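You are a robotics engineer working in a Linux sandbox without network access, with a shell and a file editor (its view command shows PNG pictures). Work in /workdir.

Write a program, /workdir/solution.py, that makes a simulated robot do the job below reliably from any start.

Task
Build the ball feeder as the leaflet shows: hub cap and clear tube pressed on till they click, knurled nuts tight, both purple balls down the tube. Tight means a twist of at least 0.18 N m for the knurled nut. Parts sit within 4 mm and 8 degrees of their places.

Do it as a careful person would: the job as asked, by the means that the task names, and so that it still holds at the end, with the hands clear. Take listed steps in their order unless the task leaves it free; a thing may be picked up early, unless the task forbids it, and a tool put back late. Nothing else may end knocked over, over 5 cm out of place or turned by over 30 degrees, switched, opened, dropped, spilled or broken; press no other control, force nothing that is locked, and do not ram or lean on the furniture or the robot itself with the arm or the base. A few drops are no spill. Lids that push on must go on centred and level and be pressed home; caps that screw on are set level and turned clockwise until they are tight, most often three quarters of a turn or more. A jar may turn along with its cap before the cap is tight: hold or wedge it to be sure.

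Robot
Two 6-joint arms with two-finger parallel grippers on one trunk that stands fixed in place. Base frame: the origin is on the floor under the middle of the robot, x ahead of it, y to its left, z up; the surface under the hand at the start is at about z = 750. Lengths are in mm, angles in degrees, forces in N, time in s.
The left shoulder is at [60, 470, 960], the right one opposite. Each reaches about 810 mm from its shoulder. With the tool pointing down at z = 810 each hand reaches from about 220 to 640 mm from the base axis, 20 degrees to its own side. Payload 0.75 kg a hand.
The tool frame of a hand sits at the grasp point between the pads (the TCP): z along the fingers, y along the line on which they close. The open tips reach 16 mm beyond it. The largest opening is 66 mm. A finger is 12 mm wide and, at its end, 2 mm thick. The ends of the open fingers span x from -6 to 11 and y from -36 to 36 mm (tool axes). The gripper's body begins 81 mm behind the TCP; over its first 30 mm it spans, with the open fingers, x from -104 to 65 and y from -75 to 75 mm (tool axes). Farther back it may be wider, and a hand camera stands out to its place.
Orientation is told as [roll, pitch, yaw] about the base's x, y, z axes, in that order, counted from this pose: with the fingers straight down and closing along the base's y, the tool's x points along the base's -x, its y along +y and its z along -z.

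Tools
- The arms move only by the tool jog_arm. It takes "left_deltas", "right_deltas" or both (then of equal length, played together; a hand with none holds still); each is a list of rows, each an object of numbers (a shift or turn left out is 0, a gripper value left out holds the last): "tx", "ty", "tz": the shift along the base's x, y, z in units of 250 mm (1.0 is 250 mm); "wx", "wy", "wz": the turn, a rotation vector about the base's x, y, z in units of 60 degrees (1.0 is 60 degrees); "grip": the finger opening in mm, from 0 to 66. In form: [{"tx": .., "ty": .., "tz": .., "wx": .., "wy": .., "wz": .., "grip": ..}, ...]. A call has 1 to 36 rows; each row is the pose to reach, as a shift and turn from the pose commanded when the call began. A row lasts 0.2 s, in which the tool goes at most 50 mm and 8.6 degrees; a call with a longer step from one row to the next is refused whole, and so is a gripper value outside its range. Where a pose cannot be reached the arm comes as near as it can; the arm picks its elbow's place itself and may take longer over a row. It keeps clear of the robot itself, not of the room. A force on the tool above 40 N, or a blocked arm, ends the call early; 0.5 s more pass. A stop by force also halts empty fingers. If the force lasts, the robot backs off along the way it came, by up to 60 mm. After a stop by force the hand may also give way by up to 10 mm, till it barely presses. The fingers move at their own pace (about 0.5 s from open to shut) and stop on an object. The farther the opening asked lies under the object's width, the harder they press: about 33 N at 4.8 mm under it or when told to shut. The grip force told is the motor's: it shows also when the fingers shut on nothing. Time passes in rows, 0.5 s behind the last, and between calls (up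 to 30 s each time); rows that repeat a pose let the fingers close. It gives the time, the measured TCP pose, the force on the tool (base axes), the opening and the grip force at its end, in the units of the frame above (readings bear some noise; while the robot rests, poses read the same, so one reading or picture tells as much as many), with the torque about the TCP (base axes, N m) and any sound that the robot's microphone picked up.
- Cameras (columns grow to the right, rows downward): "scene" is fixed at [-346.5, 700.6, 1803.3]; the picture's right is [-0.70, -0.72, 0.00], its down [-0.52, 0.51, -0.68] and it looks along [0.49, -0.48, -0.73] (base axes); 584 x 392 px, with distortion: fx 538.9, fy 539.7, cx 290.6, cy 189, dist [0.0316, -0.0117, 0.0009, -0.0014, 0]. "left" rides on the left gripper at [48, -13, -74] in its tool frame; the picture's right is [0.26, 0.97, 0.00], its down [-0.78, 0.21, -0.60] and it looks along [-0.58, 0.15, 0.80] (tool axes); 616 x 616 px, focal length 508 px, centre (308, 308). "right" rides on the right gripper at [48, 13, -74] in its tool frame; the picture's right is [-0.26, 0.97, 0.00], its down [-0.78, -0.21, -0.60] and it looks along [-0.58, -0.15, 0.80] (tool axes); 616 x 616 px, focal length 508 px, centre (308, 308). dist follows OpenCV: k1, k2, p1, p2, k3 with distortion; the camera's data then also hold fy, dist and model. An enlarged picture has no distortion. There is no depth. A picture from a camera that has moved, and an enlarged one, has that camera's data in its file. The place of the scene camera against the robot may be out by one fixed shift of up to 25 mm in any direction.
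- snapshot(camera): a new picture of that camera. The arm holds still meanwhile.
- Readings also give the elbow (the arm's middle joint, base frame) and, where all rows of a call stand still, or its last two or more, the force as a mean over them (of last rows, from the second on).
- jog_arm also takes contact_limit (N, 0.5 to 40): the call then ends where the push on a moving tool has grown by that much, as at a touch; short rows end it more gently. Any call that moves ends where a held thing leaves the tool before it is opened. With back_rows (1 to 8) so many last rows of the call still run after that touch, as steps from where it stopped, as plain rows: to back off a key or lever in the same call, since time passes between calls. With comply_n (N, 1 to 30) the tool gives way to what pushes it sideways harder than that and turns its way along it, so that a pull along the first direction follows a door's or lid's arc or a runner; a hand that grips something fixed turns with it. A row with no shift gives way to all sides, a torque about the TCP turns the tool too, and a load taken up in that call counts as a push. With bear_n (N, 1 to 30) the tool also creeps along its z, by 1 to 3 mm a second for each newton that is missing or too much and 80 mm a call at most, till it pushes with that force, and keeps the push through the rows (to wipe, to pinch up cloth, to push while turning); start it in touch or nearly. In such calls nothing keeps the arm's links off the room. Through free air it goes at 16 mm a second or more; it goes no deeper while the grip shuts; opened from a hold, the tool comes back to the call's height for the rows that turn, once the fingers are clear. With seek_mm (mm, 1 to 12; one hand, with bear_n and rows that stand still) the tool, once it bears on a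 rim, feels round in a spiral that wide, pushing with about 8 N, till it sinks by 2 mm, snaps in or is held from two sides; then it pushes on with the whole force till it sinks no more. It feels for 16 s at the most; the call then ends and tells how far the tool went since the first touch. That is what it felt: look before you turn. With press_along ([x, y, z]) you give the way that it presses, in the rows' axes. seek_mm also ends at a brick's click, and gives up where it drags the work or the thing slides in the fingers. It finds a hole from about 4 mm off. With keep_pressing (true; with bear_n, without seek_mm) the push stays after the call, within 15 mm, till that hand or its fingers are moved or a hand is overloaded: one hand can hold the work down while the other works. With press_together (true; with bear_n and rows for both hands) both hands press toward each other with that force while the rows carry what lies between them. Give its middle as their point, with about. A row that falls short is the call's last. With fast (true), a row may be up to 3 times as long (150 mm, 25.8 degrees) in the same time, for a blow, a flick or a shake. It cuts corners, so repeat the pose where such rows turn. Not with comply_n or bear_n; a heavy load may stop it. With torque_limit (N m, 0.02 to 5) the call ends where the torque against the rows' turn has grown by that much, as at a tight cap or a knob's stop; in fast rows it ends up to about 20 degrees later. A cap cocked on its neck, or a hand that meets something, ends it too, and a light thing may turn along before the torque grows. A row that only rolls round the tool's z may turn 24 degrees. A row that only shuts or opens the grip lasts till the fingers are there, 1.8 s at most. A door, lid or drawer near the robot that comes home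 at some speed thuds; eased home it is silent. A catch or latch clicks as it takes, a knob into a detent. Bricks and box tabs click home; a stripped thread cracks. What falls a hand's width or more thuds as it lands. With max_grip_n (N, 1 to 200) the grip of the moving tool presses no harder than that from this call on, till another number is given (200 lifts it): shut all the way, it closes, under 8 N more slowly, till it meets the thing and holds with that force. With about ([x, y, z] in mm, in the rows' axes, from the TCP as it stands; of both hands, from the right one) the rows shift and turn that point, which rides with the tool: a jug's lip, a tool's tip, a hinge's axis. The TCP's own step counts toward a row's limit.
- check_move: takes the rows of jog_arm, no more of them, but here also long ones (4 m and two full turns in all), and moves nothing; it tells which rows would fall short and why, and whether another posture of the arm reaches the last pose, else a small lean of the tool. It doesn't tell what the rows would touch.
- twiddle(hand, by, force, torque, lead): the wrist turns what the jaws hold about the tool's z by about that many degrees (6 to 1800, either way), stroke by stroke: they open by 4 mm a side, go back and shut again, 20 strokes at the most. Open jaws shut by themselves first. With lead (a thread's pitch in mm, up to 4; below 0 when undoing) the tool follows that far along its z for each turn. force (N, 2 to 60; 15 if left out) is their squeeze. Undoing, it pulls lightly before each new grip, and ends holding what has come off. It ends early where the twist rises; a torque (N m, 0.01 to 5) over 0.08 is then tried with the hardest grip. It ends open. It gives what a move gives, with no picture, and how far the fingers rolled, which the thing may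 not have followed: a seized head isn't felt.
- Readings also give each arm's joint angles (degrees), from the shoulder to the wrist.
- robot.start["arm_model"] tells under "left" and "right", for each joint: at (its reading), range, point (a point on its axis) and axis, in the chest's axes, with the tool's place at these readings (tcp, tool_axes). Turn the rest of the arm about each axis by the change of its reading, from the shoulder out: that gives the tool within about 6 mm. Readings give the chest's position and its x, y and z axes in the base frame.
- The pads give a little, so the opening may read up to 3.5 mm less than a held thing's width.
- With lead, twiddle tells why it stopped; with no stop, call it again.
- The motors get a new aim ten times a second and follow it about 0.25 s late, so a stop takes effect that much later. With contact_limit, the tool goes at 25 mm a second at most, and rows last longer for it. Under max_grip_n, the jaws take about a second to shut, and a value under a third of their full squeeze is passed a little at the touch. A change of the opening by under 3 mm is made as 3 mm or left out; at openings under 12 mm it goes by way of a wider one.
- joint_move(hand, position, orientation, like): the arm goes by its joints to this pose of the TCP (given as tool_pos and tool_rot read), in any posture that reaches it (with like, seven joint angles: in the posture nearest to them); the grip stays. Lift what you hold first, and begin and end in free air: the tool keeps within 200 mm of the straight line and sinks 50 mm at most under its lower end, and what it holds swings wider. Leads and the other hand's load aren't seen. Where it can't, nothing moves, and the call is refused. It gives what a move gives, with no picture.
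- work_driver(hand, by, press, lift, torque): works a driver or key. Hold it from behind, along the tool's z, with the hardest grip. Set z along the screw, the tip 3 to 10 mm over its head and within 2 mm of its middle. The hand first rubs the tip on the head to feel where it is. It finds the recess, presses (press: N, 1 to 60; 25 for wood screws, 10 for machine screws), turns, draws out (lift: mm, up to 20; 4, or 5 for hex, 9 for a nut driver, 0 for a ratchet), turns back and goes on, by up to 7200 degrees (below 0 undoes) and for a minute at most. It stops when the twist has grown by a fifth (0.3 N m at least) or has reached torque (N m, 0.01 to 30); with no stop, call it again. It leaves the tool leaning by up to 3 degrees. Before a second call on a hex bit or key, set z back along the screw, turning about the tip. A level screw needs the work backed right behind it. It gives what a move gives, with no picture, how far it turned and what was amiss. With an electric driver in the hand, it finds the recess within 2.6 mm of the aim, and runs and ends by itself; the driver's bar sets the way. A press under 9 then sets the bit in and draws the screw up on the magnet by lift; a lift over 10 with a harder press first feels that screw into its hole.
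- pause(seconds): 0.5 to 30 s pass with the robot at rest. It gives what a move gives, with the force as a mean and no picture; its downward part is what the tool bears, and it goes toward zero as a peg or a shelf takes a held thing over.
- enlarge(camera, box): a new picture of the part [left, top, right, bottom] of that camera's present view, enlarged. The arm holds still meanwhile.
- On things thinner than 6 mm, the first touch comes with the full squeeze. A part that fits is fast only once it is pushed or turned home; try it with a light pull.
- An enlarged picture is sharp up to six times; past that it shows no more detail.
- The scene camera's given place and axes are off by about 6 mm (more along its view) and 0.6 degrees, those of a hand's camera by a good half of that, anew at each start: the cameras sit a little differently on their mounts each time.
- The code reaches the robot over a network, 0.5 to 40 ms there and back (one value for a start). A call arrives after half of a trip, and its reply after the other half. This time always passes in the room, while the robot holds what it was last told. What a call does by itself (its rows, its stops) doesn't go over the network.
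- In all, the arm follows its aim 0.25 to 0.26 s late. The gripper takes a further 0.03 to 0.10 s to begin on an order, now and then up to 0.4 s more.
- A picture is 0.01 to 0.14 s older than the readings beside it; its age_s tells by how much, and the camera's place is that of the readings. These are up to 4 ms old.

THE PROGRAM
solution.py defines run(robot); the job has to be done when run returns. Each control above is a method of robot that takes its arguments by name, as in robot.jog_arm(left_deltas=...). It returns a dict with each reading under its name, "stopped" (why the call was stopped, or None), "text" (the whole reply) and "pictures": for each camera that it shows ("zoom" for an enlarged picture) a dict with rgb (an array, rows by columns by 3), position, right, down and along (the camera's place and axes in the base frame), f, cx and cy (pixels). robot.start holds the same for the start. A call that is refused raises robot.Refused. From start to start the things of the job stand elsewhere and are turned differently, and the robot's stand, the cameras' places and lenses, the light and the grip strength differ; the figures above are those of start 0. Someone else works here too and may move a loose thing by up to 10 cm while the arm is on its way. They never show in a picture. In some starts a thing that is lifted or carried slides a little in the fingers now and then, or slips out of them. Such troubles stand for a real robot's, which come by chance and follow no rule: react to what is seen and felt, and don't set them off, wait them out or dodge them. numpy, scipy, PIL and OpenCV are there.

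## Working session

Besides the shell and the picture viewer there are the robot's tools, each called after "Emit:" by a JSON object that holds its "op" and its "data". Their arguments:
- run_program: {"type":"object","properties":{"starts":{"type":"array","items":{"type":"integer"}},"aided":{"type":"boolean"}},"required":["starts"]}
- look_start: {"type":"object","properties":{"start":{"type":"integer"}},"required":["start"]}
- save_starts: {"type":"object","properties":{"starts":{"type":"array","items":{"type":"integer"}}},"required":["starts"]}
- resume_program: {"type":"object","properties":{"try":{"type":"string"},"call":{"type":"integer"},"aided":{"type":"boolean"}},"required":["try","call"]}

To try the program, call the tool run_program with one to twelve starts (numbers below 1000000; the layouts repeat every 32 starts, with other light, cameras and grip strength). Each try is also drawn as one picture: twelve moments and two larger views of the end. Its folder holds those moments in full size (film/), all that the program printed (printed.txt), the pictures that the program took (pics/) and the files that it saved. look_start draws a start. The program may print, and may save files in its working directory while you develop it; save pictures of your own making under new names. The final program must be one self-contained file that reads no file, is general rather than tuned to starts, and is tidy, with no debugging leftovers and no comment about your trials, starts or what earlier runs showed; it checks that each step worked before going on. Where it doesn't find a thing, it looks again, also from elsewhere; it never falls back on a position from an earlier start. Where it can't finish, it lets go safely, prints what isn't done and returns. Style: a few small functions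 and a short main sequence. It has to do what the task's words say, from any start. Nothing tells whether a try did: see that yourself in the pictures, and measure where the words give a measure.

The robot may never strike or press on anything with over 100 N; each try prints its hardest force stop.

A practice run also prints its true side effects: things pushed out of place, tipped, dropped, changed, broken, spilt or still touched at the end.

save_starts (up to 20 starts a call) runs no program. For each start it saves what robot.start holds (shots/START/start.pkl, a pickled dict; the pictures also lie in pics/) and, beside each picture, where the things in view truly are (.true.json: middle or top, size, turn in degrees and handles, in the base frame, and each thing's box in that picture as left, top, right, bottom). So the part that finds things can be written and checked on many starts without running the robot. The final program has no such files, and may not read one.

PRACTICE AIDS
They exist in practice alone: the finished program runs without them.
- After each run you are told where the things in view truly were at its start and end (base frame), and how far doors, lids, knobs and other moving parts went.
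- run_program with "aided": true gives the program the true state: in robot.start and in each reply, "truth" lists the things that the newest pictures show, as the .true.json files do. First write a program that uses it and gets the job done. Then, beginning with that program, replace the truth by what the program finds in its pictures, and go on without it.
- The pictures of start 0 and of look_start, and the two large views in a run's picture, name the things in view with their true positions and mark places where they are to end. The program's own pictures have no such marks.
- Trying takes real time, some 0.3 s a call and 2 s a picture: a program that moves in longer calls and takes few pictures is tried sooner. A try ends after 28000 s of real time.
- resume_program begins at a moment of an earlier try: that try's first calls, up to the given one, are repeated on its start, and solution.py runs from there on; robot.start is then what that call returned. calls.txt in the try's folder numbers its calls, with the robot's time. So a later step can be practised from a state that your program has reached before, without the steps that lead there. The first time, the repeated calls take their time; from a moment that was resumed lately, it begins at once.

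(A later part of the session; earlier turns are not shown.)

```bash
cd /workdir && cat src/e_bench.py
```

```text
# ---------------------------------------------------------------- the bench

SIGHT_LINE = unit(np.array([-.38, 0, .95]))
# For the left arm (mirrored for the right): the point looked at, its distance, yaw and tilt.
BASE_VIEWS = [((-20, 0, 20), 290, -70, -10), ((-30, 20, 20), 290, 5, 10)]
MAT_VIEWS = [((-150, 40, 0), 330, -50, -18), ((-20, 190, 0), 330, -10, 0),
             ((-165, 170, 0), 330, -40, -22), ((-150, 320, 0), 330, 30, -15),
             ((-30, 360, 0), 330, -20, -10)]
TABLE_VIEWS = [((100, 350, 0), 360, -10, 0), ((30, 560, 0), 360, 15, -10), ((-130, 480, 0), 330, 0, -25),
               ((-110, 640, 0), 330, 40, -15)]


class Part:
    """One part of the kit, and its seat on the part that takes it (its host; None is the base).

    The entry is how far above its seat the part first meets something. T is its pose if that is
    known, the hold its pose in the hand, and the leads are places where to look for it.
    The fall is where it slipped out, and the failures are the arms and tool poses of failed grips.
    It is placed once it was let go on its seat, mounted once it was seen there, and fast once it
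    has clicked or run down its thread.
    """

    def __init__(self, name, host, seat, entry):
        self.name, self.kind, self.host, self.seat, self.entry = name, KINDS[name], host, seat, entry
        self.T, self.hold, self.fall, self.leads, self.failures = None, None, None, [], []
        self.placed = self.mounted = self.fast = False

    @property
    def middle(self):
        return carry(self.T, self.kind.shape.middle)


def kit():
    """The parts in the leaflet's order."""
    servo = Part("servo", None, pose((0, 10, 18), (0, 0, -90)), 25.5)
    bridge = Part("bridge", None, pose((32, 0, 56), (0, 0, 90)), 43)
    tube = Part("tube", bridge, pose((0, 0, 28)), 7)
    return [servo, Part("chute", None, pose((-22, -37.1, 18), (0, 0, -90)), 3),
            Part("shelf", None, pose((32, 0, 51), (0, 0, 90)), 48),
            Part("wheel", servo, pose((10, 0, 39)), 37), Part("cap", servo, pose((10, 0, 69)), 7),
            bridge, *[Part("nut", None, pose((*post, 90)), 9) for post in POSTS],
            tube, *[Part("ball", tube, pose((0, 0, 53)), 0) for _ in range(2)]]


def shift_base(views, T, step, others, riders):
    """Shifts and turns the base by a few such steps, to where its outline suits the wood's colour."""
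    shifts, options = patch(3 * step, step * .75), []
    for angle in np.arange(-3, 4) * step * .6:
        U = T @ spin(angle)
        hiding = others + [(shape, U @ V) for shape, V in riders]
        sums = [view.contrast(SLAB, U, "wood", shifts, hiding, step) for view in views]
        worth = sum(total for total, _ in sums) / (sum(count for _, count in sums) + 50)
        worth -= .01 * (norm(shifts, axis=1) + abs(angle)) / step
        options.append((worth.max(), pose(shifts[worth.argmax()]) @ U))
    return max(options, key=lambda option: option[0])[1]


class Bench:
    """What is known of the work place, and looking and moving about in it."""

    def __init__(self, robot):
        self.robot, self.arms = robot, [Arm(robot, "left"), Arm(robot, "right")]
        self.base, self.parts, self.busy, self.blocked = np.eye(4), kit(), self.arms[0], []

    def things(self, but=()):
        """The shape and pose of all that stands on the bench."""
        return [(BASE, self.base), (FITTINGS, np.eye(4))] + [
            (p.kind.shape, p.T) for p in self.parts if p.T is not None and p not in but]

    def loose(self):
        """The parts that are neither placed nor in a hand."""
        return [p for p in self.parts if not p.placed and all(arm.held is not p for arm in self.arms)]

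    def perched(self, part):
        """Whether the part was last seen up on the work."""
        return part.T is not None and BASE.distance(carry(inv(self.base) @ part.T, part.kind.skin)) < 5

    def seat(self, part):
        return (part.host.T if part.host else self.base) @ part.seat

    def clearance(self, points, but=(), reach=30.):
        """How near the points come to the bench or to anything on it."""
        return self.distance(points, but, min(reach, elevation(points)))

    def distance(self, points, but, reach):
        """How near the points come to the things on the bench; reach if they stay farther off."""
        low, high = points.min(0), points.max(0)
        for shape, T in self.things(but) + [(BACK_OF_TABLE, np.eye(4))]:
            middle = carry(T, shape.middle)
            if norm(middle - np.clip(middle, low, high)) < shape.radius + reach:
                reach = shape.distance(carry(inv(T), points), reach)
        return reach

    def load(self, arm):
        """Points on the hand and on what it holds, in the tool frame."""
        points = [PALM_SKIN, hand_skin(arm.gap)[::4]]
        if arm.held:
            points.append(carry(arm.held.hold, arm.held.kind.skin))
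        return np.vstack(points)

    def travel(self, arm, goal, grip=OPEN):
        """Goes to the joint angles in an arc that is high enough, with the other arm out of the way."""
        for other in self.arms:
            if other is not arm:
                self.park(other)
        self.busy = arm
        self.arc(arm, goal, None if arm.held else grip)

    def arc(self, arm, goal, grip=None):
        load, ends, options = self.load(arm), np.array([arm.angles, goal]), []
        heights = arm.tool(ends)[:, 2, 3]
        levers = np.radians(norm(forward(ends)[:, :2, 3], axis=1))
        for level in (0, 70, 100, 130, 170, 210, 250, 300):
            tops = ends - np.outer(np.maximum(level - heights, 0) / levers, np.eye(6)[1])
            path = between(tops, 2.5)
            gaps = [self.clearance(carry(T, load)) for T in arm.tool(path)] + [7 * arm.room(path).min()]
            options.append((min(gaps), -level, tops))
            if min(gaps) > 25:
                break
        tops = max(options, key=lambda option: option[:2])[2]
        arm.follow(between([ends[0], *tops, ends[1]]), grip=grip)

    def park(self, arm):
        goal = np.array([-8 * arm.sign, 5, 85, 0, 90, 0])
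        if np.abs(arm.angles - goal).max() > 5:
            self.arc(arm, goal)

    def aim(self, arm, point, distance, yaw, tilt, lowest=0):
        """Joint angles from which the camera sees the point well, turned about as wished."""
        wishes = [(abs(a) / 30 + abs(b - tilt) / 10, hand_pose(yaw + a, b))
                  for a in range(-180, 180, 15) for b in np.r_[tilt, -40:51:10]]
        costs, poses = map(np.array, zip(*wishes))
        poses[:, :3, 3] = point - poses[:, :3, :3] @ (arm.mount[:3, 3] * (1, 0, 1) + distance * SIGHT_LINE)
        angles, load = arm.joints(poses), self.load(arm)
        costs = costs + arm.strain(angles) + np.where(poses[:, 2, 3] < lowest, np.inf, 0)
        for i in np.argsort(costs)[:np.isfinite(costs).sum()]:
            if self.clearance(carry(poses[i], load)) > 22:
                return angles[i]
        return None

    def look(self, arm):
        """Takes a picture and lets its grid lines refine the arm's calibration."""
        view = arm.picture()
        fix = fix_camera(view, view.grid_lines(), view.T, (2, .5))
        say("   look", fix and offset(fix[0], view.T))
        if fix:
            arm.add_fix(view.angles, *fix)
            arm.place(view)
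        return view

    def anchor(self, arm, view, reach):
        """Fixes a camera that is far off: the grid gives all but whole steps, the base gives those."""
        lines = view.grid_lines()
        fix = len(lines[0]) > 400 and fix_camera(view, lines, rough_camera(view, lines), (10, 2))
        if not fix:
            return False
        steps, scores = np.arange(-reach, reach + 1, GRID), []
        shifts = [pose((x, y, 0)) for x in steps for y in steps]
        for shift in shifts:
            view.T = shift @ fix[0]
            total, count = view.contrast(SLAB, np.eye(4), "wood", np.zeros((1, 3)), band=4)
            scores.append(total[0] / (count + 150))
        best = np.argsort(scores)[::-1]
        if scores[best[0]] < .35 or scores[best[0]] < 1.15 * scores[best[1]]:
            return False
        arm.add_fix(view.angles, shifts[best[0]] @ fix[0], fix[1])
        return True

    def calibrate(self, arm):
        """Finds the base from high up, then views it from several sides."""
        views = []
        for x, y, yaw in ((300, 130, -20), (340, 40, -30), (270, 200, -15), (380, 120, -40), (300, 0, 0)):
            T = pose((x, y * arm.sign, 1060) - arm.shoulder) @ hand_pose(yaw * arm.sign)
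            self.travel(arm, backward(T))
            views.append(arm.picture())
            if self.anchor(arm, views[-1], 220):
                break
        else:
            raise Trouble("the feeder's base was not found")
        for point, distance, yaw, tilt in BASE_VIEWS:
            point = np.multiply(point, (1, arm.sign, 1))
            self.travel(arm, self.aim(arm, point, distance, yaw * arm.sign, tilt, 150))
            views.append(arm.picture())
            self.anchor(arm, views[-1], 40)
        views += self.sweep(arm)
        if not arm.learn_mount(views[:4]) and not arm.learn_mount(views[4:]):
            raise Trouble("the %s camera does not show its fingers" % arm.side)
        for view in views:
            arm.place(view)
        return views

    def sweep(self, arm, turn=0, wide=False):
        """Views of this arm's half of the mat and, if wide, of the table round it."""
        views = []
        for point, distance, yaw, tilt in MAT_VIEWS + TABLE_VIEWS * wide:
            point = np.multiply(point, (1, arm.sign, 1))
            goal = self.aim(arm, point, distance, (yaw + turn) * arm.sign, tilt, 150)
            if goal is not None:
                self.travel(arm, goal)
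                views.append(self.look(arm))
        return views

    def nearest_arm(self, point):
        return min(self.arms, key=lambda arm: norm(arm.calibration[12:14] - point[:2]))

    def view_round(self, arm, point, distance, turns, tilt=0):
        """Views of the point from several sides."""
        x, y = point[:2] - arm.calibration[12:14]
        views = []
        for turn in turns:
            goal = self.aim(arm, point, distance, np.degrees(np.arctan2(y, x)) + turn, tilt, 70)
            if goal is not None:
                self.travel(arm, goal)
                views.append(self.look(arm))
        return views

    def follow_base(self, views, searches=((), (3, 1.5), (8, 4, 2), (12, 12, 8, 4, 2), (32, 20, 12, 8, 4, 2))):
        """Fits the base, which may have slid, with all that is mounted on it. Gives the share that fits."""
        mounted = [part for part in self.parts if part.mounted and part.T is not None]
        riders = [(part.kind.shape, inv(self.base) @ part.T) for part in mounted if part.name != "tube"]
        others, results = self.things(mounted)[1:], []
        for steps in searches:
            T = self.base
            for step in steps:
                T = shift_base(views, T, step, others, riders)
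            results.append(fit(views, BASE, T, (3, 3, .01, .01, .01, 2), (4, 3, 2, 1.5, 1, .7, .5), others,
                               riders=riders))
            say("   base", offset(results[-1][0], self.base)[[0, 1, 5]], "at", offset(results[-1][0], np.eye(4))[[0, 1, 5]], "met %.2f" % results[-1][1])
            if results[-1][1] > .7:
                break
        return max(results, key=lambda result: result[1])

    def check_base(self, view):
        """Lets the base follow a view that shows it well. False if the view speaks against its pose."""
        if len(view.outline(BASE, self.base, self.things()[1:])[0]) < 100:
            return True
        T, met = self.follow_base([view], [()])
        if met > .72:
            self.move_base(T)
        return met > .45

    def find_base(self):
        """Views the work from two sides with an empty hand, from more if the base is not clear."""
        arm = min(self.arms, key=lambda arm: (arm.held is not None, arm is not self.busy))
        for distance, turns in ((270, (30, -35)), (350, (-60, 0, 55))):
            views = self.view_round(arm, carry(self.base, (0, 0, 30)), distance, turns)
            T, met = self.follow_base(views)
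            if met > .55:
                self.move_base(T)
                return views
        raise Trouble("the feeder's base was not found")

    def allow_slide(self):
        for arm in self.arms:
            arm.allow_slide()

    def move_base(self, T):
        for part in self.parts:
            if part.mounted and part.T is not None:
                part.T = T @ inv(self.base) @ part.T
        self.base = T
```

```bash
cd /workdir && cat src/f_plan.py src/g_handle.py
```

```text
# ---------------------------------------------------------------- choosing grips

APPROACH = 70
HAND_CORNERS = np.vstack([PALM.corners, FINGER_TIP])
PUT_DOWN_COST = 4
SPOT_PITCH = 4
SPOTS = np.moveaxis(np.mgrid[-166:67:SPOT_PITCH, -320:321:SPOT_PITCH], 0, -1)


def reach_costs(arm, tools, lift):
    """How awkward the tool poses are for the arm, with the way to them from behind and from above."""
    stages = (tools, tools @ pose((0, 0, -APPROACH)), above(tools, lift))
    tilt, roll = 180 - lean(tools), np.abs(tools[..., 2, 1])
    return np.max([arm.strain(arm.joints(T)) for T in stages], 0) + (tilt / 45) ** 2 + (roll / .15) ** 2


def finger_room(bench, part, T, tool, gap):
    """How much room the hand has round the part at the pose T, and on its way there."""
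    palm = carry(tool, np.vstack([PALM_SKIN, PALM_SKIN[::3] - (0, 0, APPROACH)]))
    fingers = carry(tool, hand_skin(gap))
    return min(bench.distance(fingers, [part], np.interp(elevation(fingers), (-3, 0, 1.3), (.8, 2, 8))),
               bench.clearance(palm, [part], 24) / 3, part.kind.shape.distance(carry(inv(T), palm), 16) / 2)


def crowding(room):
    return 6 * (1 - min(room, 8) / 8) ** 2 if room > .8 else np.inf


class Station:
    """A place of a part, and for each arm, like pose and grip what it costs to hold the part there."""

    def __init__(self, bench, part, T, lift=40, rest=False):
        self.bench, self.part, self.T, self.rest, self.checked = bench, part, T, rest, set()
        self.poses = T @ part.kind.symmetry
        self.tools = self.poses[:, None] @ part.kind.grips
        lowest = (self.tools[..., 2, :3] @ HAND_CORNERS.T).min(-1) + self.tools[..., 2, 3]
        usable = (np.abs(self.tools[..., 2, 1]) < .6) & (self.tools[..., 2, 2] < -.15)
        usable &= lowest > floor_under(T[:3, 3]) + .8
        self.costs = np.full((2,) + usable.shape, np.inf)
        if usable.any():
            for costs, arm in zip(self.costs, bench.arms):
                costs[usable] = reach_costs(arm, self.tools[usable], lift)

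    def check(self, side, grip):
        """Adds the cost of crowding to the best like pose. True if it was added before."""
        like = self.costs[side, :, grip].argmin()
        if (like, grip) in self.checked:
            return True
        gap = self.part.kind.widths[grip] + 7
        room = finger_room(self.bench, self.part, self.T, self.tools[like, grip], gap)
        self.costs[:, like, grip] += crowding(room)
        self.checked.add((like, grip))
        return False


def free_places(kind, turn, free, worth):
    """The best few places for a part turned so, from each spot's distance to other things and its worth."""
    cells = np.round(carry(resting(kind.shape, turn, (0, 0)), kind.skin)[:, :2] / SPOT_PITCH).astype(int)
    footprint = np.zeros(2 * np.abs(cells).max(0) + 1, bool)
    footprint[tuple((cells + np.abs(cells).max(0)).T)] = True
    room = ndimage.minimum_filter(free, footprint=footprint, mode="constant")
    worth, places = np.where(room > 11, np.minimum(room, 45) + worth, -np.inf), []
    while len(places) < 10 and np.isfinite(worth.max()):
        spot = SPOTS.reshape(-1, 2)[worth.argmax()]
        worth[norm(SPOTS - spot, axis=2) < 45] = -np.inf
        places.append(resting(kind.shape, turn, spot))
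    return places


def rest_places(bench, part):
    """Free places on the mat where the part can be put down to be gripped anew."""
    kind, postures = part.kind, part.kind.stands[:]
    if part.T is not None and min(abs(lean(part.T) - lean(T)) for T in postures) > 15:
        postures.append(pose(-part.T[:3, 3]) @ part.T)
    turns = [spin(yaw) @ posture for posture in postures
             for yaw in range(0, 360 // len(kind.symmetry) if posture[2, 2] > .99 else 360, 15)]
    obstacles = np.vstack([carry(T, shape.skin(7)) for shape, T in bench.things([part])] + bench.blocked)
    free = KDTree(obstacles[:, :2]).query(SPOTS)[0]
    middle = np.mean([arm.calibration[13] for arm in bench.arms])
    return [T for turn in turns for T in free_places(kind, turn, free, -.1 * np.abs(SPOTS[..., 1] - middle))]


def cheapest_route(stations):
    """The cost and the carries (from, to, arm, grip) that bring a part from the first to the last."""
    grip_costs = stations[0].part.kind.grip_costs
    costs = np.array([station.costs.min(1) for station in stations])
    while True:
        to_go, rounds = np.r_[np.full(len(stations) - 1, np.inf), 0], []
        for _ in range(4 if len(stations) > 2 else 1):
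            arrive = costs + to_go[:, None, None]
            arrive[0] = np.inf
            total = (costs + arrive.min(0) + grip_costs).reshape(len(stations), -1)
            rounds.append((total.argmin(1), arrive.argmin(0)))
            to_go = np.r_[total.min(1)[:-1] + PUT_DOWN_COST, 0]
        if not np.isfinite(to_go[0]):
            return np.inf, []
        route, here = [], 0
        for choices, targets in rounds[::-1]:
            side, grip = divmod(choices[here], len(grip_costs))
            route.append((here, targets[side, grip], side, grip))
            here = targets[side, grip]
            if here == len(stations) - 1:
                break
        fresh = [k for a, b, side, grip in route for k in (a, b) if not stations[k].check(side, grip)]
        if not fresh:
            return to_go[0] - PUT_DOWN_COST, [(stations[a], stations[b], *way) for a, b, *way in route]
        for k in fresh:
            costs[k] = stations[k].costs.min(1)


def levelled(kind, T):
    """The like pose of a round part whose y axis is level."""
    if kind.name == "ball":
        return pose(carry(T, kind.shape.middle) - kind.shape.middle)
    return T @ spin(np.degrees(np.arctan2(T[2, 1], T[2, 0]))) if kind.round else T


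def plan(bench, part):
    """The next carry: the arm, the part's pose, the grip, and a place to rest it or None for its seat."""
    here = Station(bench, part, levelled(part.kind, part.T))
    for side, tool in part.failures:
        here.costs[side] += 3 * np.exp(-3 * ((here.tools - tool)[..., :3, :3] ** 2).sum((-2, -1)))
    seat = Station(bench, part, bench.seat(part), part.entry + 30)
    seat.costs[..., part.kind.grip_costs >= MAKESHIFT] = np.inf
    cost, route = cheapest_route([here, seat])
    if cost > PUT_DOWN_COST + 3:
        rests = [Station(bench, part, T, rest=True) for T in rest_places(bench, part)]
        cost, route = cheapest_route([here, *rests, seat])
    if not route:
        raise Trouble("no way to carry the " + part.name)
    _, target, side, grip = route[0]
    say("plan", part.name, "cost %.1f" % cost, [(bench.arms[s].side, carry(part.kind.grips[g], PAD).round(1).tolist(), "tilts", [round(float(180 - lean(k.tools[k.costs[s, :, g].argmin(), g]))) for k in (a, b)], b.T[:3, 3].round()) for a, b, s, g in route])
    like = here.costs[side, :, grip].argmin()
    return bench.arms[side], here.poses[like], grip, target.T if target.rest else None


# ---------------------------------------------------------------- looking for parts, picking and placing

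FINE = (2, 1.5, 1, .7, .5, .4)
CLICKING, PLATES = ("cap", "tube"), ("shelf", "bridge")


def search(bench, views, parts, fall=None):
    """Gives those of the parts a pose that the views show. Returns the places of weaker finds."""
    kind, others = parts[0].kind, bench.things(parts)
    finds = Search(views, kind, others).finds()
    if fall is not None and not (finds and finds[0][0] > CLEAR):
        finds += [(.75 * score, T) for score, T in TumbleSearch(views, kind, others, fall).finds()]
        finds.sort(key=lambda find: -find[0])
    say("search", kind.name, *["%.2f %s %.0f |" % (s, T[:3, 3].round(1), lean(T)) for s, T in finds[:4]])
    sure = [T for score, T in finds if score > FOUND][:len(parts)]
    for part, T in zip(parts, sorted(sure, key=lambda T: -T[1, 3])):
        part.T = T
    return [carry(T, kind.shape.middle) for score, T in finds[len(sure):] if score > SUSPECT][:2]


def survey(bench, views):
    """Seeks all loose parts whose place is not known in these views."""
    for kind in KINDS.values():
        missing = [part for part in bench.loose() if part.kind is kind and part.T is None]
        suspects = search(bench, views, missing) if missing else []
        for part in missing:
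            part.leads = suspects[:]


def locate(bench, part):
    """Measures a loose part from near by. If it is not there, looks all over the bench from new sides."""
    fallen = part.fall is not None
    part.leads = [part.fall] * fallen + part.leads
    for turn in (0, -50, 45, None):
        for _ in range(5):
            if part.T is None and not part.leads:
                break
            spot = part.leads.pop(0) if part.T is None else part.middle
            distance, turns = (250, (-55, -5, 45)) if fallen else (200, (-40, 35))
            views = bench.view_round(bench.nearest_arm(spot), spot, distance + part.kind.shape.radius, turns)
            if bench.perched(part):
                score, part.T = refine(views, part.kind, part.T, bench.things([part]), (2, 2, 2, 3, 3, 3))
                if score > FOUND:
                    return
            part.T = None
            search(bench, views, [part], spot if fallen else None)
            if part.T is not None and norm(part.middle - spot) < 30:
                return
        if turn is not None:
            survey(bench, [view for arm in bench.arms for view in bench.sweep(arm, turn, wide=True)])
    raise Missing("the %s was not found" % part.name)


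def track(bench, part, views):
    """Refines the pose of a loose part. Trouble if it is not where it was."""
    others = bench.things([part])
    score, T = refine(views, part.kind, part.T, others, (2, 2, .3, .5, .5, 3))
    say("   track %.2f" % score, offset(T, part.T))
    newest = agreement(views[-1:], part.kind, T, others)[0]
    if score < .8 * FOUND or newest < .15 or norm(offset(T, part.T)[:3]) > 6:
        raise Trouble("the %s is not where it was" % part.name)
    part.T = T


def opening(bench, part, tool, width):
    """The widest opening of the fingers that leaves them room round the part."""
    gaps = [min(width + margin, OPEN) for margin in (20, 15, 11, 8)]
    return max(gaps, key=lambda gap: min(finger_room(bench, part, part.T, tool, gap), (gap - width) / 2.5))


def line_up(arm, goal, points, tolerance, tries, leeway=1.5):
    """Corrects the tool's pose till the points that ride with it are over their places.

    They may stay too high by the leeway, or where the hand stands on something. The corrections
    get smaller when they overshoot.
    """
    gain, last = .8, np.zeros(2)
    for attempt in range(tries):
        if arm.force[2] > 9:
            goal = above(goal, max(0, arm.tool()[2, 3] + .5 - goal[2, 3]))
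            arm.relax()
        errors = carry(goal, points) - carry(arm.tool(), points)
        say("   line_up %.2f" % norm(errors[:, :2], axis=1).max(), errors.mean(0), offset(goal, arm.tool())[3:])
        if norm(errors[:, :2], axis=1).max() < tolerance * (1 + attempt / 6) and errors[:, 2].mean() > -leeway:
            break
        error = errors[:, :2].mean(0)
        if error @ last < -max(.6 * last @ last, 1):
            gain = max(gain / 2, .25)
        last = error
        arm.correct(gain * offset(goal, arm.tool()))


def pick(bench, arm, part, grip):
    """Grips the part and lifts it."""
    hold, width = inv(part.kind.grips[grip]), part.kind.widths[grip]

    def tool(back=0):
        return part.T @ inv(hold) @ pose((0, 0, -back))

    bench.travel(arm, arm.joints(tool(APPROACH)))
    views = [bench.look(arm)]
    track(bench, part, views)
    arm.straight(tool(30), pace=14)
    views.append(bench.look(arm))
    track(bench, part, views)
    gap = opening(bench, part, tool(), width)
    arm.straight(tool(14), grip=gap)
    arm.straight(tool(), pace=6)
    line_up(arm, tool(), [PAD], 1.2, 5)
    before = inv(arm.tool()) @ part.T
    arm.grip(0, 2)
    say("   closed", arm.gap, arm.reply[arm.side + "_grasp_force"], "moved", offset(before @ inv(part.T) @ arm.tool(), np.eye(4)))
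    if not width - 5.5 < arm.gap < width + 2:
        arm.grip(gap)
        arm.straight(tool(APPROACH))
        raise Trouble("the grip missed the " + part.name)
    part.hold = part.grasp = squared(moved(before, offset(inv(arm.tool()) @ part.T, before) / 2), hold)
    arm.held, part.T, part.width, part.leads, part.fall = part, None, arm.gap, [part.middle], None
    arm.straight(above(arm.tool(), max(45, part.entry + 10)))


def squared(hold, wish):
    """The hold once the fingers have centred the part and turned it square to their pads."""
    step = offset(hold @ inv(wish) @ pose(PAD), pose(PAD)) * (1, 0, 1, 0, 1, 0)
    return moved(pose(PAD), step) @ pose(-PAD) @ wish


def tipped(hold, turn):
    """The hold after a turn about the pads."""
    return pose(PAD, turn) @ pose(-PAD) @ hold


def slid_holds(view, part):
    """The holds that suit the view's colours best, if the part has slid and turned between the pads."""
    shifts, guesses = patch(10.5, 1.5)[:, [0, 2, 1]], []
    for pitch in range(-32, 33, 4) if part.name != "ball" else [0]:
        T = tipped(part.grasp, (0, pitch, 0))
        worth = agreement([view], part.kind, T, (), shifts, 1.5)
        worth -= .002 * (norm(shifts, axis=1) + abs(pitch) / 2)
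        guesses.append((worth.max(), pose(shifts[worth.argmax()]) @ T))
    return [guess for _, guess in sorted(guesses, key=lambda guess: -guess[0])[:3]]


def check_hold(arm, view):
    """Measures how the part lies in the fingers: it may have been caught aslant, or have tipped or slid."""
    part, view = arm.held, copy(view)
    view.T, view.fingers = inv(arm.tool(view.angles)) @ view.T, view.fingers[:2]
    score, part.hold = polish([view], part.kind, part.grasp, (), (.6, .15, .6, .2, 1.5, .2), FINE, PAD)
    say("   hold %.2f" % score, offset(part.hold @ inv(part.grasp) @ pose(PAD), pose(PAD)), "gap", arm.gap)

    def consider(guesses, doubt, margin, least=FOUND, toll=0.):
        fits = [polish([view], part.kind, guess, (), doubt, FINE, PAD) for guess in guesses]
        other, T = max(((s - toll * norm(offset(T, part.grasp)[3:]), T) for s, T in fits), key=lambda x: x[0])
        say("   other %.2f" % other, "CHANGED" * bool(other > max(score + margin, least)), margin, least, offset(T @ inv(part.grasp) @ pose(PAD), pose(PAD)))
        if other <= max(score + margin, least):
            return score
        part.hold = part.grasp = T
        return other

    if part.name in PLATES:
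        pitches = [tipped(part.grasp, (0, angle, 0)) for angle in range(-20, 21, 4)]
        score = consider(pitches, (1, .15, 1.5, .2, 2, .2), .05, .8 * FOUND)
    score = consider([tipped(part.grasp, (angle, 0, 0)) for angle in (-4, 4)], (.6, .15, .6, 3, 1.5, 3), .05)
    consider(slid_holds(view, part), (2, .15, 2, .2, 4, .2), .12, toll=.005)


def headroom(arm, goal):
    """How far above the goal the held part has to stay for the hand to be clear of the mat."""
    tool = goal @ inv(arm.held.hold)
    return max(0, 8 - elevation(carry(tool, PALM.corners)), -elevation(carry(tool, FINGER_TIP)))


def holding_costs(bench, arm, goal, lift):
    """For each like pose of the goal, what it costs to bring the part there as it is held."""
    part = arm.held
    drops = np.array([headroom(arm, T) for T in goal @ part.kind.symmetry])
    likes = np.array([above(T, drop) for T, drop in zip(goal @ part.kind.symmetry, drops)])
    tools = likes @ inv(part.hold)
    costs = np.where(tools[:, 2, 2] < 0, reach_costs(arm, tools, lift) + drops / 4, np.inf)
    costs[costs > costs.min() + 6] = np.inf
    for i in np.flatnonzero(np.isfinite(costs)):
        room = finger_room(bench, part, likes[i], tools[i], arm.gap + 9)
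        costs[i] += crowding(max(1, room)) + 3 * max(0, 1 - room)
    return costs


def best_way(bench, arm, goal, lift):
    """The turn from the goal to the like pose that suits the hand best."""
    costs = holding_costs(bench, arm, goal, lift)
    if not np.isfinite(costs.min()):
        raise Trouble("the %s cannot be brought there as it is held" % arm.held.name)
    return arm.held.kind.symmetry[costs.argmin()]


def let_go(bench, arm):
    """Opens the fingers as far as there is room, and backs away."""
    arm.relax()
    part, tool = arm.held, arm.tool()
    part.T, arm.held = tool @ part.hold, None
    arm.grip(opening(bench, part, tool, arm.gap + 1.5), 2)
    arm.straight(tool @ pose((0, 0, -15)), above(tool @ pose((0, 0, -45)), 25))


def lower_to(arm, goal, force=6.):
    """Lowers the tool to the goal, unless the force holds it up. Gives the height that is left."""
    for _ in range(12):
        height = arm.tool()[2, 3] - goal[2, 3]
        say("   lower", offset(arm.tool(), goal)[:3], "led %.1f" % (arm.tool()[2, 3] - arm.tool(arm.aimed)[2, 3]), arm.force)
        if height < .8 or arm.force[2] > force:
            break
        arm.shift(np.r_[0, 0, -np.clip(height + 2, 4, 20), 0, 0, 0])
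    return arm.tool()[2, 3] - goal[2, 3]


def put_down(bench, arm, place):
    """Stands the part on the mat."""
    part = arm.held
    place = place @ best_way(bench, arm, place, 40)
    bench.travel(arm, arm.joints(above(place, headroom(arm, place) + 40) @ inv(part.hold)))
    check_hold(arm, bench.look(arm))
    place = above(place, headroom(arm, place))
    arm.straight(above(place, 12) @ inv(part.hold))
    arm.aimed = arm.angles
    if lower_to(arm, above(place, -.5) @ inv(part.hold)) > 8:
        bench.blocked.append(carry(place, part.kind.skin))
        raise Trouble("something lies under the " + part.name)
    let_go(bench, arm)


def set_aside(bench, arm):
    """Puts what the hand holds down on the free place that it reaches best."""
    places = rest_places(bench, arm.held)
    if not places:
        raise Trouble("there is no room for the " + arm.held.name)
    put_down(bench, arm, min(places, key=lambda T: holding_costs(bench, arm, T, 40).min()))


def fetch(bench, part):
    """Gets a located part into a hand that can bring it to its seat, by way of rests on the mat if need be."""
    for _ in range(4):
        arm, part.T, grip, rest = plan(bench, part)
        part.failures.append((bench.arms.index(arm), part.T @ part.kind.grips[grip]))
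        pick(bench, arm, part, grip)
        part.failures.pop()
        if rest is None:
            return arm
        put_down(bench, arm, rest)
        locate(bench, part)
    raise Trouble("no grip brings the %s to its seat" % part.name)
```

```bash
cd /workdir && cat src/j_main.py src/b_models.py; ls; ls runs 2>/dev/null | tail -5; ls dev
```

```text
# ---------------------------------------------------------------- the job

TRIES = 7
# What can stop a step: trouble in the room, or a fit that gets too little from a picture.
MISHAPS = (Trouble, ValueError, IndexError, TypeError, cv2.error)


def note_fall(bench, part, T):
    """Notes where to look for a part that has slipped out at the pose T: it may have dropped into its seat."""
    part.fall = np.r_[carry(T, part.kind.shape.middle)[:2], 20]
    if norm((T - bench.seat(part))[:2, 3]) < 4:
        part.T, part.placed = bench.seat(part), part.name not in CLICKING


def free_hand(bench, arm):
    """Lets the hand press on nothing and raises it, opened unless it still holds its part."""
    arm.read(bench.robot.pause(seconds=1))
    part, tool = arm.held, arm.tool()
    if arm.lost_hold():
        say("   LOST", part.name, arm.gap, arm.tool()[:3, 3])
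        note_fall(bench, part, tool @ part.hold)
        arm.held = None
    arm.relax()
    if bench.clearance(carry(tool, bench.load(arm))) < 20:
        if arm.held:
            arm.straight(above(tool, part.entry + 25), pace=7)
        else:
            arm.grip(max(arm.gap, min(arm.gap + 10, NUT_GAP)))
            arm.straight(tool @ pose((0, 0, -15)), above(tool @ pose((0, 0, -45)), 25))


def recover(bench, thorough):
    """Frees the hands after trouble, and finds out how the work stands."""
    for arm in bench.arms:
        free_hand(bench, arm)
    bench.allow_slide()
    bench.find_base()
    if thorough:
        views = [view for arm in bench.arms for view in bench.sweep(arm)]
        for part in bench.loose():
            if not bench.perched(part):
                part.T = None
        survey(bench, views)
    for arm in bench.arms:
        if arm.held:
            set_aside(bench, arm)


def explore(bench):
    """Calibrates both arms and finds the base and the parts."""
    views = [view for arm in bench.arms for view in bench.calibrate(arm)]
    bench.move_base(bench.follow_base(views)[0])
    survey(bench, views)


def install(bench, part):
    """Does one step of the leaflet, and tries again after trouble. True once it is done."""
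    misses = 0
    for attempt in range(TRIES):
        try:
            if attempt:
                recover(bench, thorough=misses > 0 or attempt % 3 == 0)
            if not part.placed:
                say("=====", part.name)
                locate(bench, part)
                (tamp if has_jammed(bench, part) else mount)(bench, part)
            (review_balls if part.name == "ball" else review)(bench, part)
            if part.name == "nut":
                tighten(bench, part)
            return True
        except MISHAPS as trouble:
            say("TROUBLE", _tb.format_exc() if not isinstance(trouble, Trouble) else trouble)
            print("%s: %s" % (part.name, trouble))
            misses += isinstance(trouble, Missing)
            if misses > 1:
                break
    return False


def clear_hands(bench):
    """Puts down what a hand still holds, and takes both arms away from the work."""
    for _ in range(3):
        try:
            for arm in bench.arms:
                free_hand(bench, arm)
                if arm.held:
                    set_aside(bench, arm)
            for arm in bench.arms:
                bench.park(arm)
            return
        except MISHAPS as trouble:
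            print("While clearing the hands:", trouble)


def run(robot):
    bench = Bench(robot)
    say("bench", bench)
    to_do = list(bench.parts)
    try:
        explore(bench)
    except MISHAPS as trouble:
        print("While looking round:", trouble)
    else:
        while to_do and install(bench, to_do[0]):
            to_do.pop(0)
    clear_hands(bench)
    print("Not done: " + ", ".join(part.name for part in to_do) if to_do else "The ball feeder is built.")

# ---------------------------------------------------------------- the kit and the gripper

POSTS = [(32, 62), (32, -62)]
MAT = np.array([(-175, -340), (75, 340)])
TABLE_LEVEL = -7
GRID = 20

SLAB = Shape([box(-62, 62, -80, 80, 0, 18, .5)])
BASE = Shape(
    [*SLAB.solids, box(-14, 14, 30.6, 41.7, 18, 43.5, .3), box(-14, 14, -19, -10.6, 18, 43.5, .3),
     box(-14, -10.7, -10.6, 30.6, 18, 25.5), box(10.7, 14, -10.6, 30.6, 18, 25.5),
     box(-58.5, 14.6, -54, -51.4, 18, 21), box(-58.5, 14.6, -22.8, -20.2, 18, 21),
     box(-58.5, -55.9, -54, -20.2, 18, 21), box(12, 14.6, -54, -20.2, 18, 21)]
    + [lathe([(8, 18), (8, 51)], *post) for post in POSTS]
    + [lathe([(3, 51), (3, 97.8), (1.8, 99)], *post, 16) for post in POSTS])
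SERVO = Shape([box(-20, 20, -10, 10, 0, 36, 1), box(-27, 27, -9, 9, 26, 28.5, .2),
               lathe([(9, 36), (9, 39)], 10), box(5.5, 14.5, -4.5, 4.5, 39, 55, .4),
               lathe([(2.5, 55), (2.5, 74.8), (1.3, 76)], 10, 0, 16),
               box(-17, -11, -4, 4, 36, 37.4)])
CHUTE = Shape([Solid([(x, y, z) for x in xs for y, z in ((-33, 0), (33, 0), (-33, a), (33, b))])
               for xs, a, b in (((-13.5, -10.7), 16, 28), ((10.7, 13.5), 16, 28),
                                ((-10.7, 10.7), 5, 18.7))])
SHELF = Shape([box(-72, 72, -20, 20, 0, 5, .3)], [hole(3.6, 5, x) for x in (-62, 62)])
WHEEL = Shape([lathe([(46, 0), (46, 18)], sides=64), lathe([(9.5, 18), (9.5, 29.2), (8.7, 30)])],
              [hole(3, 30)] + [hole(10.5, 18, *c) for c in ((32, 0), (0, 32), (-32, 0), (0, -32))])
CAP = Shape([lathe([(9, 0), (9, 12), (7, 14)])])
BRIDGE = Shape([box(-72, 72, -17, 17, 20.5, 27.5, .3),
                lathe([(16.5, 27.5), (16.5, 34.3), (15.8, 35)], sides=32)]
               + [lathe([(8, 0), (8, 20.5)], x) for x in (-62, 62)],
               [hole(13.5, 35), hole(3.55, 27.5, -62), hole(3.55, 27.5, 62)])
NUT = Shape([lathe([(13, 5), (13, 13.2), (12.2, 14)], sides=32), lathe([(5.4, 0), (5.4, 5)])],
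            [hole(3.3, 14)])
TUBE = Shape([lathe([(13, 0), (13, 52)], sides=32)])
BALL = Shape([lathe([(9.5 * np.sin(a), 9.5 - 9.5 * np.cos(a)) for a in np.linspace(.1, 3.04, 11)])])
# What is fixed to the work board (the ball tray, the shelf's two rests) and the leaflet behind it.
FITTINGS = Shape([box(-130, -94, 208, 297, 0, 8, pitch=99)]
                 + [box(10, 60, y - 4, y + 4, 0, 8, pitch=99) for y in (-255, -185)]
                 + [Solid([(x, y, z) for y in (-245, 185)
                           for x, z in ((82, -7), (278, 262), (330, -7))], 99)])
# The table beyond the work board, where other people's things stand.
BACK_OF_TABLE = Shape([Solid([(x, y, z) for x, y in corners for z in (TABLE_LEVEL, 115)], 999) for corners in (
    ((125, 900), (125, 460), (245, 200), (700, 200), (700, 900)),
    ((220, -245), (220, -440), (700, -440), (700, -245)),
    ((100, -440), (100, -900), (700, -900), (700, -440)))])

FINGERS_DOWN = np.diag([-1., 1, -1, 1])
PAD, TIP = np.array([3.3, 0, 12]), np.array([3.3, 0, 16.1])
FINGER_TIP = [(-1.65, 0, 16.1), (8.33, 0, 16.1), (-1.65, 1.9, 16.1), (8.33, 1.9, 16.1),
              (-17.2, 4.25, -28), (19, 4.25, -28), (-20, 21.3, -28), (17.1, 21.3, -28)]
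FINGER_ROOT = FINGER_TIP[4:] + [(x, y, z) for x in (-28, 28) for y in (6, 28) for z in (-46, -74)]


def finger(side, corners):
    return Solid(np.array(corners) * (1, side, 1), 1.)


FINGERS = {side: Shape([finger(side, FINGER_TIP), finger(side, FINGER_ROOT)]) for side in (-1, 1)}
FINGER_SKIN = {side: shape.skin(3) for side, shape in FINGERS.items()}
PALM = Shape([box(*size, pitch=99) for size in (
    (-22, 30, -75, 75, -101, -74), (30, 66, -25, 25, -96, -71), (-112, -20, -25, 25, -140, -96),
    (-40, 40, -40, 40, -240, -101))])
PALM_SKIN = PALM.skin(9)
HAND_POINTS = np.vstack([PALM.corners] + [(FINGERS[1].skin(18) + (0, 33, 0)) * (1, k, 1) for k in (-1, 1)])


def hand_skin(gap):
    """Points on the gripper's fingers, in the tool frame."""
    return np.vstack([FINGER_SKIN[side] + (0, side * gap / 2, 0) for side in (-1, 1)])


def finger_tips(gap):
    """Points on the edges of the fingers' front parts."""
    return np.vstack([FINGERS[side].solids[0].edges[::2, :3] + (0, side * gap / 2, 0) for side in (-1, 1)])


def hand_pose(yaw, tilt=0):
    """Fingers down, the camera looking toward yaw; a tilt points the fingers that way too."""
    return spin(yaw) @ pose(turn=(0, -tilt, 0)) @ FINGERS_DOWN


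def spins(step):
    return np.array([spin(angle) for angle in range(0, 360, step)])


def roll(angle):
    return pose(turn=(angle, 0, 0))


class Kind:
    """One sort of part: its looks, the turns that leave it alike, its ways to lie and to be gripped.

    A grip is a point for the pads, turns of the part's y axis that give closing lines, a width and
    a cost; shallow grips cost more. It lies rolled about its x axis, and can be stood rolled so.
    """

    def __init__(self, name, shape, colour, symmetry, grips, rolls=(0,), marks=(), stands=()):
        self.name, self.shape, self.colour, self.symmetry = name, shape, colour, symmetry
        self.skin, self.round, self.marks = shape.skin(4), len(symmetry) > 4, marks
        self.postures, self.stands = [roll(a) for a in rolls], [roll(a) for a in (0, *stands)]
        self.chances = [1] + [.93] * (len(rolls) - 1)
        grips = [(pose(point) @ line @ hand_pose(0, tilt) @ pose(-PAD), width, cost)
                 for point, lines, width, cost in grips for line in lines for tilt in range(-180, 180, 5)]
        grips = [(T, width, cost) for T, width, cost in grips
                 if shape.distance(carry(T, finger_tips(width + 3)), 1) > -.3]
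        self.grips, self.widths, self.grip_costs = map(np.array, zip(*grips))


ROUND, ALONG_Y, BOTH_Y, BOTH_X = spins(10), spins(360), spins(180), spin(90) @ spins(180)
END_FOR_END = pose((0, 0, 52)) @ roll(180)
MAKESHIFT = 10  # the cost of a grip that only serves to turn a part over or to get it out of a corner
KINDS = {kind.name: kind for kind in [
    Kind("wheel", WHEEL, "yellow", spins(90),
         [((0, 0, 24), ROUND[:9], 19, 0), ((0, 0, 25.5), ROUND[:9], 19, 1)]),
    Kind("servo", SERVO, "black", spins(360),
         [((x, 0, z), BOTH_Y, 20, (z - 23) / 8) for x in (0, 8) for z in (23, 29)]
         + [((10, 0, 48), spins(90), 9, 2), ((0, 0, 12), BOTH_X, 40, MAKESHIFT)],
         (0, 90, -90), [("white", (-14, 0, 37.4)), ("brass", (10, 0, 50))]),
    Kind("chute", CHUTE, "red", spins(360),
         [((0, y, 13), BOTH_X, 27, -y / 20) for y in (0, -12)]
         + [((x, 0, 18.5), BOTH_X, 2.8, MAKESHIFT) for x in (-12.1, 12.1)]
         + [((0, y, 11 + y / 11), roll(95) @ BOTH_Y, 22 + y / 5.5, MAKESHIFT) for y in (-18, 0, 18)],
         stands=(-90,)),
    Kind("shelf", SHELF, "pale", spins(180),
         [((x, 0, z), ALONG_Y, 40, abs(x) / 80 + .9 * (z + .5))
          for x in (-54, -20, 0, 20, 54) for z in (-.5, 2.5, 5.5, 7.3)]),
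    Kind("bridge", BRIDGE, "blue", spins(180),
         [((x, 0, z), ALONG_Y, 34, abs(x) / 80 + .6 * (z - 20))
          for x in (-54, -25, 0, 25, 54) for z in (20, 25.5)]
         + [((0, 0, z), BOTH_X[:1], 33, MAKESHIFT) for z in (33, 34.5)]
         + [((x, 0, 9), BOTH_X[:1], 16, MAKESHIFT + 1) for x in (-62, 62)], stands=(90,)),
    Kind("cap", CAP, "red", ROUND,
         [((0, 0, 8), ALONG_Y, 18, 0), ((2, 0, 9), ALONG_Y, 18, 2), ((0, 0, 6), ALONG_Y, 18, MAKESHIFT)],
         (0, 40, 90, 180), stands=(90,)),
    Kind("nut", NUT, "brass", ROUND,
         [((0, 0, z), ALONG_Y, 26, .7 * abs(z - 7)) for z in (6, 7.5, 10, 13)], (0, 90, 180), stands=(90,)),
    Kind("ball", BALL, "purple", ROUND, [((0, 0, 7.5), ALONG_Y, 19, 0), ((0, 0, 9.5), ALONG_Y, 19, 2)]),
    Kind("tube", TUBE, "haze", np.r_[ROUND, END_FOR_END @ ROUND],
         [((0, 0, z), ALONG_Y, 26, 0) for z in (30, 40)] + [((11, 0, 26), roll(90) @ ALONG_Y, 52, MAKESHIFT)],
         (90, 0), stands=(90,))]}
dev
pics
runs
shots
solution.py
src
src_ctx10
src_ctx4
src_ctx5
src_ctx6
src_ctx7
src_ctx8
src_run024
src_run029
src_run035
src_run037
start0
tmp
037_start23
037_start24
037_start25
037_start26
037_start27
build.py
bund.py
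dims.py
e10.py
e11.py
e12.py
e13.py
e7.py
e8.py
e9.py
ed.py
eng.py
fing.py
fing2.py
grid.py
hook.py
id.py
id2.py
j1.py
j2.py
j3.py
k1.py
kfit.py
kin.py
lay.py
lib0.py
lint.py
mkres.py
mont.py
off.py
over.py
p19.py
p19b.py
state.py
sum5.py
t1.py
t10.py
t11.py
t12.py
t13.py
t14.py
t15.py
t16.py
t17.py
t18.py
t19.py
t2.py
t20.py
t21.py
t22.py
t23.py
t24.py
t25.py
t26.py
t27.py
t28.py
t29.py
t3.py
t30.py
t31.py
t32.py
t33.py
t34.py
t35.py
t36.py
t37.py
t38.py
t39.py
t4.py
t40.py
t41.py
t42.py
t43.py
t44.py
t45.py
t46.py
t47.py
t48.py
t49.py
t5.py
t50.py
t6.py
t7.py
t8.py
t9.py
tr.py
tri.py
x1.py
x2.py
x_ball.py
x_body.py
x_drift.py
x_exp1.py
x_exp2.py
x_inst.py
x_jam.py
x_nut.py
x_nut2.py
x_par.py
x_probe.py
x_stop.py
x_tamp.py
```

```bash
cd /workdir && ls runs/037_start25 runs/037_start25/film; ls runs/037_start25/pics | wc -l; ls runs/037_start25/pics | tail -5; cat runs/037_start25/printed.txt; wc -l runs/037_start25/calls.txt; tail -5 runs/037_start25/calls.txt | cut -c1-200; cat runs/037_start23/printed.txt; wc -l runs/037_start23/calls.txt; cat dev/off.py; cat dev/x_stop.py; cat dev/hook.py; cat dev/build.py
```

```text
runs/037_start25:
calls.txt
film
film.png
pics
printed.txt
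solution.py

runs/037_start25/film:
00_0s.png
01_23s.png
02_86s.png
03_112s.png
04_160s.png
05_205s.png
06_284s.png
07_354s.png
08_494s.png
09_612s.png
10_801s.png
11_855s.png
406
579_right.png
582_right.json
582_right.png
584_right.json
584_right.png
bridge: the bridge is not where it was
bridge: the bridge was not found
bridge: the bridge was not found
Not done: bridge, nut, nut, tube, ball, ball
539 runs/037_start25/calls.txt
535 848.1 s pause
536 849.2 s jog_arm
537 850.7 s pause
538 851.8 s jog_arm
539 855.1 s jog_arm
servo: the right arm: stopped in row 16 (right hand): the held thing left the tool; the commanded pose is now the measured one
servo: the servo was not found
servo: the servo was not found
Not done: servo, chute, shelf, wheel, cap, bridge, nut, nut, tube, ball, ball
343 runs/037_start23/calls.txt
# offline helpers: load src and recorded views
import glob,pickle,sys,json,time,os,re
sys.path.insert(0,'/workdir/dev')
exec(''.join(open(f).read() for f in sorted(glob.glob('/workdir/src/*.py'))))
from PIL import Image,ImageDraw
np.set_printoptions(precision=2,suppress=True,linewidth=220)
def say(*a): print(*a)
def rundir(run,s): return '/workdir/runs/%03d_start%d'%(run,s)
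def load(run,s,pick=None):
    d=rundir(run,s); rec=pickle.load(open(d+'/rec.pkl','rb'))
    fs=[f for f in sorted(glob.glob(d+'/pics/*.png'),key=lambda f:int(os.path.basename(f).split('_')[0])) if not os.path.basename(f).startswith('000_')]
    out=[]; i=-1
    for k,r in enumerate(rec['views']):
        i+=1
        while norm(np.array(json.load(open(fs[i][:-3]+'json'))['position'])-r['given'][:3,3])>.2: i+=1
        f=fs[i]
        if pick and not pick(k,r): continue
        g=r['given']; v=View(dict(rgb=np.array(Image.open(f).convert('RGB')),f=r['f'],cx=r['centre'][0]+.5,cy=r['centre'][1]+.5,position=g[:3,3],right=g[:3,0],down=g[:3,1],along=g[:3,2]),r['tone'])
        v.T=r['T']; v.fingers=[(FINGERS[k],T) for k,T in zip((-1,1),r['fingers'])]; v.rec=r; v.file=f; v.angles=r['angles']; out.append(v)
    if run==10:
        g,X=pickle.load(open('/workdir/tmp/bund.pkl','rb')); S=(0,1,2,4,6,7,9,10,11,12,14,15)
        for v in out:
            side=v.rec['side']; x=X[S.index(s)*2+(side=='right')]; tool=pose(x[12:15],x[15:])@forward(v.angles+x[:6]); v.T=tool@pose(x[6:9],x[9:12])@rec[side][2]; v.tool=tool
            v.fingers=[(FINGERS[k],inv(v.T)@tool@pose((0,k*v.rec['gap']/2,0))) for k in(-1,1)]
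    return rec,out
def draw(v,items,scale=1,crop=None):
    im=Image.fromarray(v.rgb).resize(tuple(int(x*scale) for x in v.size),Image.BICUBIC); d=ImageDraw.Draw(im)
    for it in items:
        sh,T=it[:2]; col=it[2] if len(it)>2 else (255,0,255)
        uv=v.outline(sh,T)[1]
        for x,y in (uv+.5)*scale: d.point((x,y),fill=col); d.point((x+1,y),fill=col)
    if crop is not None:
        c=(v.project(np.array(crop[0],float))+.5)*scale; h=crop[1]*scale; im=im.crop((c[0]-h,c[1]-h,c[0]+h,c[1]+h))
    return im
def sheet(ims,cols,size,out='/workdir/tmp/a.png',labels=None):
    S=Image.new('RGB',(cols*size,-(-len(ims)//cols)*size))
    for i,a in enumerate(ims):
        a=a.resize((size,size),Image.LANCZOS)
        if labels: ImageDraw.Draw(a).text((3,3),str(labels[i]),fill=(255,255,0))
        S.paste(a,(i%cols*size,i//cols*size))
    S.save(out)
def plots(panels,cols,w=620,h=130,out='/workdir/tmp/a.png'):
    S=Image.new('RGB',(cols*w,-(-len(panels)//cols)*h),'white'); d=ImageDraw.Draw(S)
    for i,(name,series) in enumerate(panels):
        x0,y0=i%cols*w,i//cols*h; lo=min(np.min(s) for s in series); hi=max(np.max(s) for s in series)+1e-9
        d.rectangle((x0,y0,x0+w-1,y0+h-1),outline='grey'); d.text((x0+3,y0+2),'%s %.2f..%.2f'%(name,lo,hi),fill='black')
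        for s,col in zip(series,('blue','red','green','orange')):
            P=[(x0+10+k*(w-20)/max(len(s)-1,1),y0+h-6-(v-lo)/(hi-lo)*(h-20)) for k,v in enumerate(s)]; d.line(P,fill=col)
            if col=='red':
                for x,y in P: d.ellipse((x-1,y-1,x+1,y+1),fill=col)
    S.save(out)
def rd(r,side):
    T=pose(np.array(r[side+'_tool_pos'])-(60,470 if side=='left' else -470,960)); T[:3,:3]=Rotation.from_euler('xyz',r[side+'_tool_rot'],degrees=True).as_matrix(); return T@FINGERS_DOWN
def scene(v):
    r=v.rec; K=kit(); it=[(BASE,r['base'],(255,0,255))] if 'base' in r else []
    for k,(T,h) in enumerate(r.get('parts',[])):
        if r['held'] is not None and r['held']==k and T is None and h is not None: it.append((K[k].kind.shape,r['tool']@h,(255,0,0)))
        elif T is not None: it.append((K[k].kind.shape,T,(0,255,255)))
    return it
def show(run,s,ns,cols=3,size=616,box=None,over=True):
    rec,V=load(run,s,lambda k,r:r['n'] in ns); ims=[draw(v,scene(v) if over else [],1 if box is None else 2) for v in V]
    if box: ims=[im.crop([2*x for x in box]) for im in ims]
    sheet(ims,cols,size,labels=[v.rec['n'] for v in V])
def bench_at(v):
    b=Bench.__new__(Bench); b.parts=kit(); b.base=v.rec['base']
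    for p,(T,h) in zip(b.parts,v.rec['parts']):
        p.T,p.hold=T,h; p.mounted=T is not None and (p.host is None or p.host.T is not None) and norm(T[:3,3]-b.seat(p)[:3,3])<9
    return b
def restore(run,s,n):
    rec=pickle.load(open(rundir(run,s)+'/rec.pkl','rb')); S=pickle.loads([x for k,x in rec['states'] if k==n][-1])
    b=Bench.__new__(Bench); b.parts,b.base,b.arms,b.blocked=kit(),S['base'],[],[]
    for p,v in zip(b.parts,S['parts']): p.__dict__.update(v)
    for d in S['arms']:
        a=Arm.__new__(Arm); a.__dict__.update(d); a.held=None if d['held'] is None else b.parts[d['held']]; b.arms.append(a)
    b.busy=b.arms[S['busy']]; return b

def _run(robot):
    bench = Bench(robot)
    say("bench", bench)
    explore(bench)
    for k in (1, 2):
        print(install(bench, bench.parts[k]))


# ================= development hook (not part of the final program)
import pickle as _pk, time as _tm, traceback as _tb, os as _os
np.set_printoptions(precision=2, suppress=True, linewidth=220)
_LOG = open('log.txt', 'w'); _REC = dict(views=[], calls=[], notes=[]); _N = [0, 0.]
_B = [None]; _TRUTH = {}
def say(*a):
    if str(a[0]) == 'bench': _B[0] = a[1]; return
    print('%4d %6.1f' % tuple(_N), *a, file=_LOG, flush=True)
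    if str(a[0]) == '=====': _REC.setdefault('states', []).append((_N[0], _state()))
_KEPT = [None]
def _keep(x): _KEPT[0] = x; return ''
def _state():
    b = _B[0]
    return _pk.dumps(dict(base=b.base, more={k: v for k, v in b.__dict__.items() if k not in ('robot', 'parts', 'arms', 'base', 'busy')}, busy=b.arms.index(b.busy), parts=[{k: v for k, v in p.__dict__.items() if k not in ('kind', 'host', 'seat', 'entry')} for p in b.parts], arms=[{**{k: v for k, v in a.__dict__.items() if k not in ('robot', 'reply', 'held')}, 'held': b.parts.index(a.held) if a.held else None} for a in b.arms]))
class _Spy:
    def __init__(s, r): s._r = r; s.start = r.start; s.Refused = r.Refused
    def __getattr__(s, name):
        def call(**kw):
            _N[0] += 1
            t = _tm.time(); r = getattr(s._r, name)(**kw); _REC['notes'].append((_N[0], name, _tm.time() - t, r.get('time_s', _N[1]) - _N[1])); _N[1] = r.get('time_s', _N[1])
            _REC['calls'].append((_N[0], name, kw, {k: v for k, v in r.items() if k != 'pictures'}))
            extra = [l for l in r['text'].split('\n') if 'out of reach' in l or not l.startswith(('left', 'right', 'chest', 'time_s', 'taken', 'truth'))]
            if extra or r['stopped']: say('   ', name, {k: v for k, v in kw.items() if 'deltas' not in k}, '|', ' | '.join(extra))
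            return r
        return call
_place = Arm.place
def _place2(arm, view):
    _place(arm, view)
    if not hasattr(view, 'rec'): view.rec = dict(n=_N[0], side=arm.side, f=view.f, centre=view.centre, given=view.given, angles=view.angles, gap=arm.gap); _REC['views'].append(view.rec)
    if _B[0]: view.rec.update(base=_B[0].base, parts=[(p.T, p.hold) for p in _B[0].parts], held=arm.held and _B[0].parts.index(arm.held))
    view.rec.update(T=view.T, fingers=[T for s, T in view.fingers], tone=view.mat_tone, tool=arm.tool(view.angles))
Arm.place = _place2
_run = run
def run(robot):
    t0 = _tm.process_time()
    try: _run(_Spy(robot))
    except Exception: say(_tb.format_exc()); print(_tb.format_exc()[-500:])
    finally:
        say('cpu', _tm.process_time() - t0); _pk.dump(_REC, open('rec.pkl', 'wb'))
import sys,glob,re
# usage: build.py final | build.py [extra files...]
src=''.join(open(f).read() for f in sorted(glob.glob('/workdir/src/*.py')))
if sys.argv[1:]==['final']: src=re.sub(r'(?m)^ *say\(.*\)\n','',src); assert 'say(' not in src
else:
    src+=''.join(open(f).read() for f in sys.argv[1:] if not f.startswith('+'))+open('/workdir/dev/hook.py').read()+''.join(open(f[1:]).read() for f in sys.argv[1:] if f.startswith('+'))
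compile(src,'solution.py','exec'); open('/workdir/solution.py','w').write(src); print(len(src.split('\n')),'lines')
```

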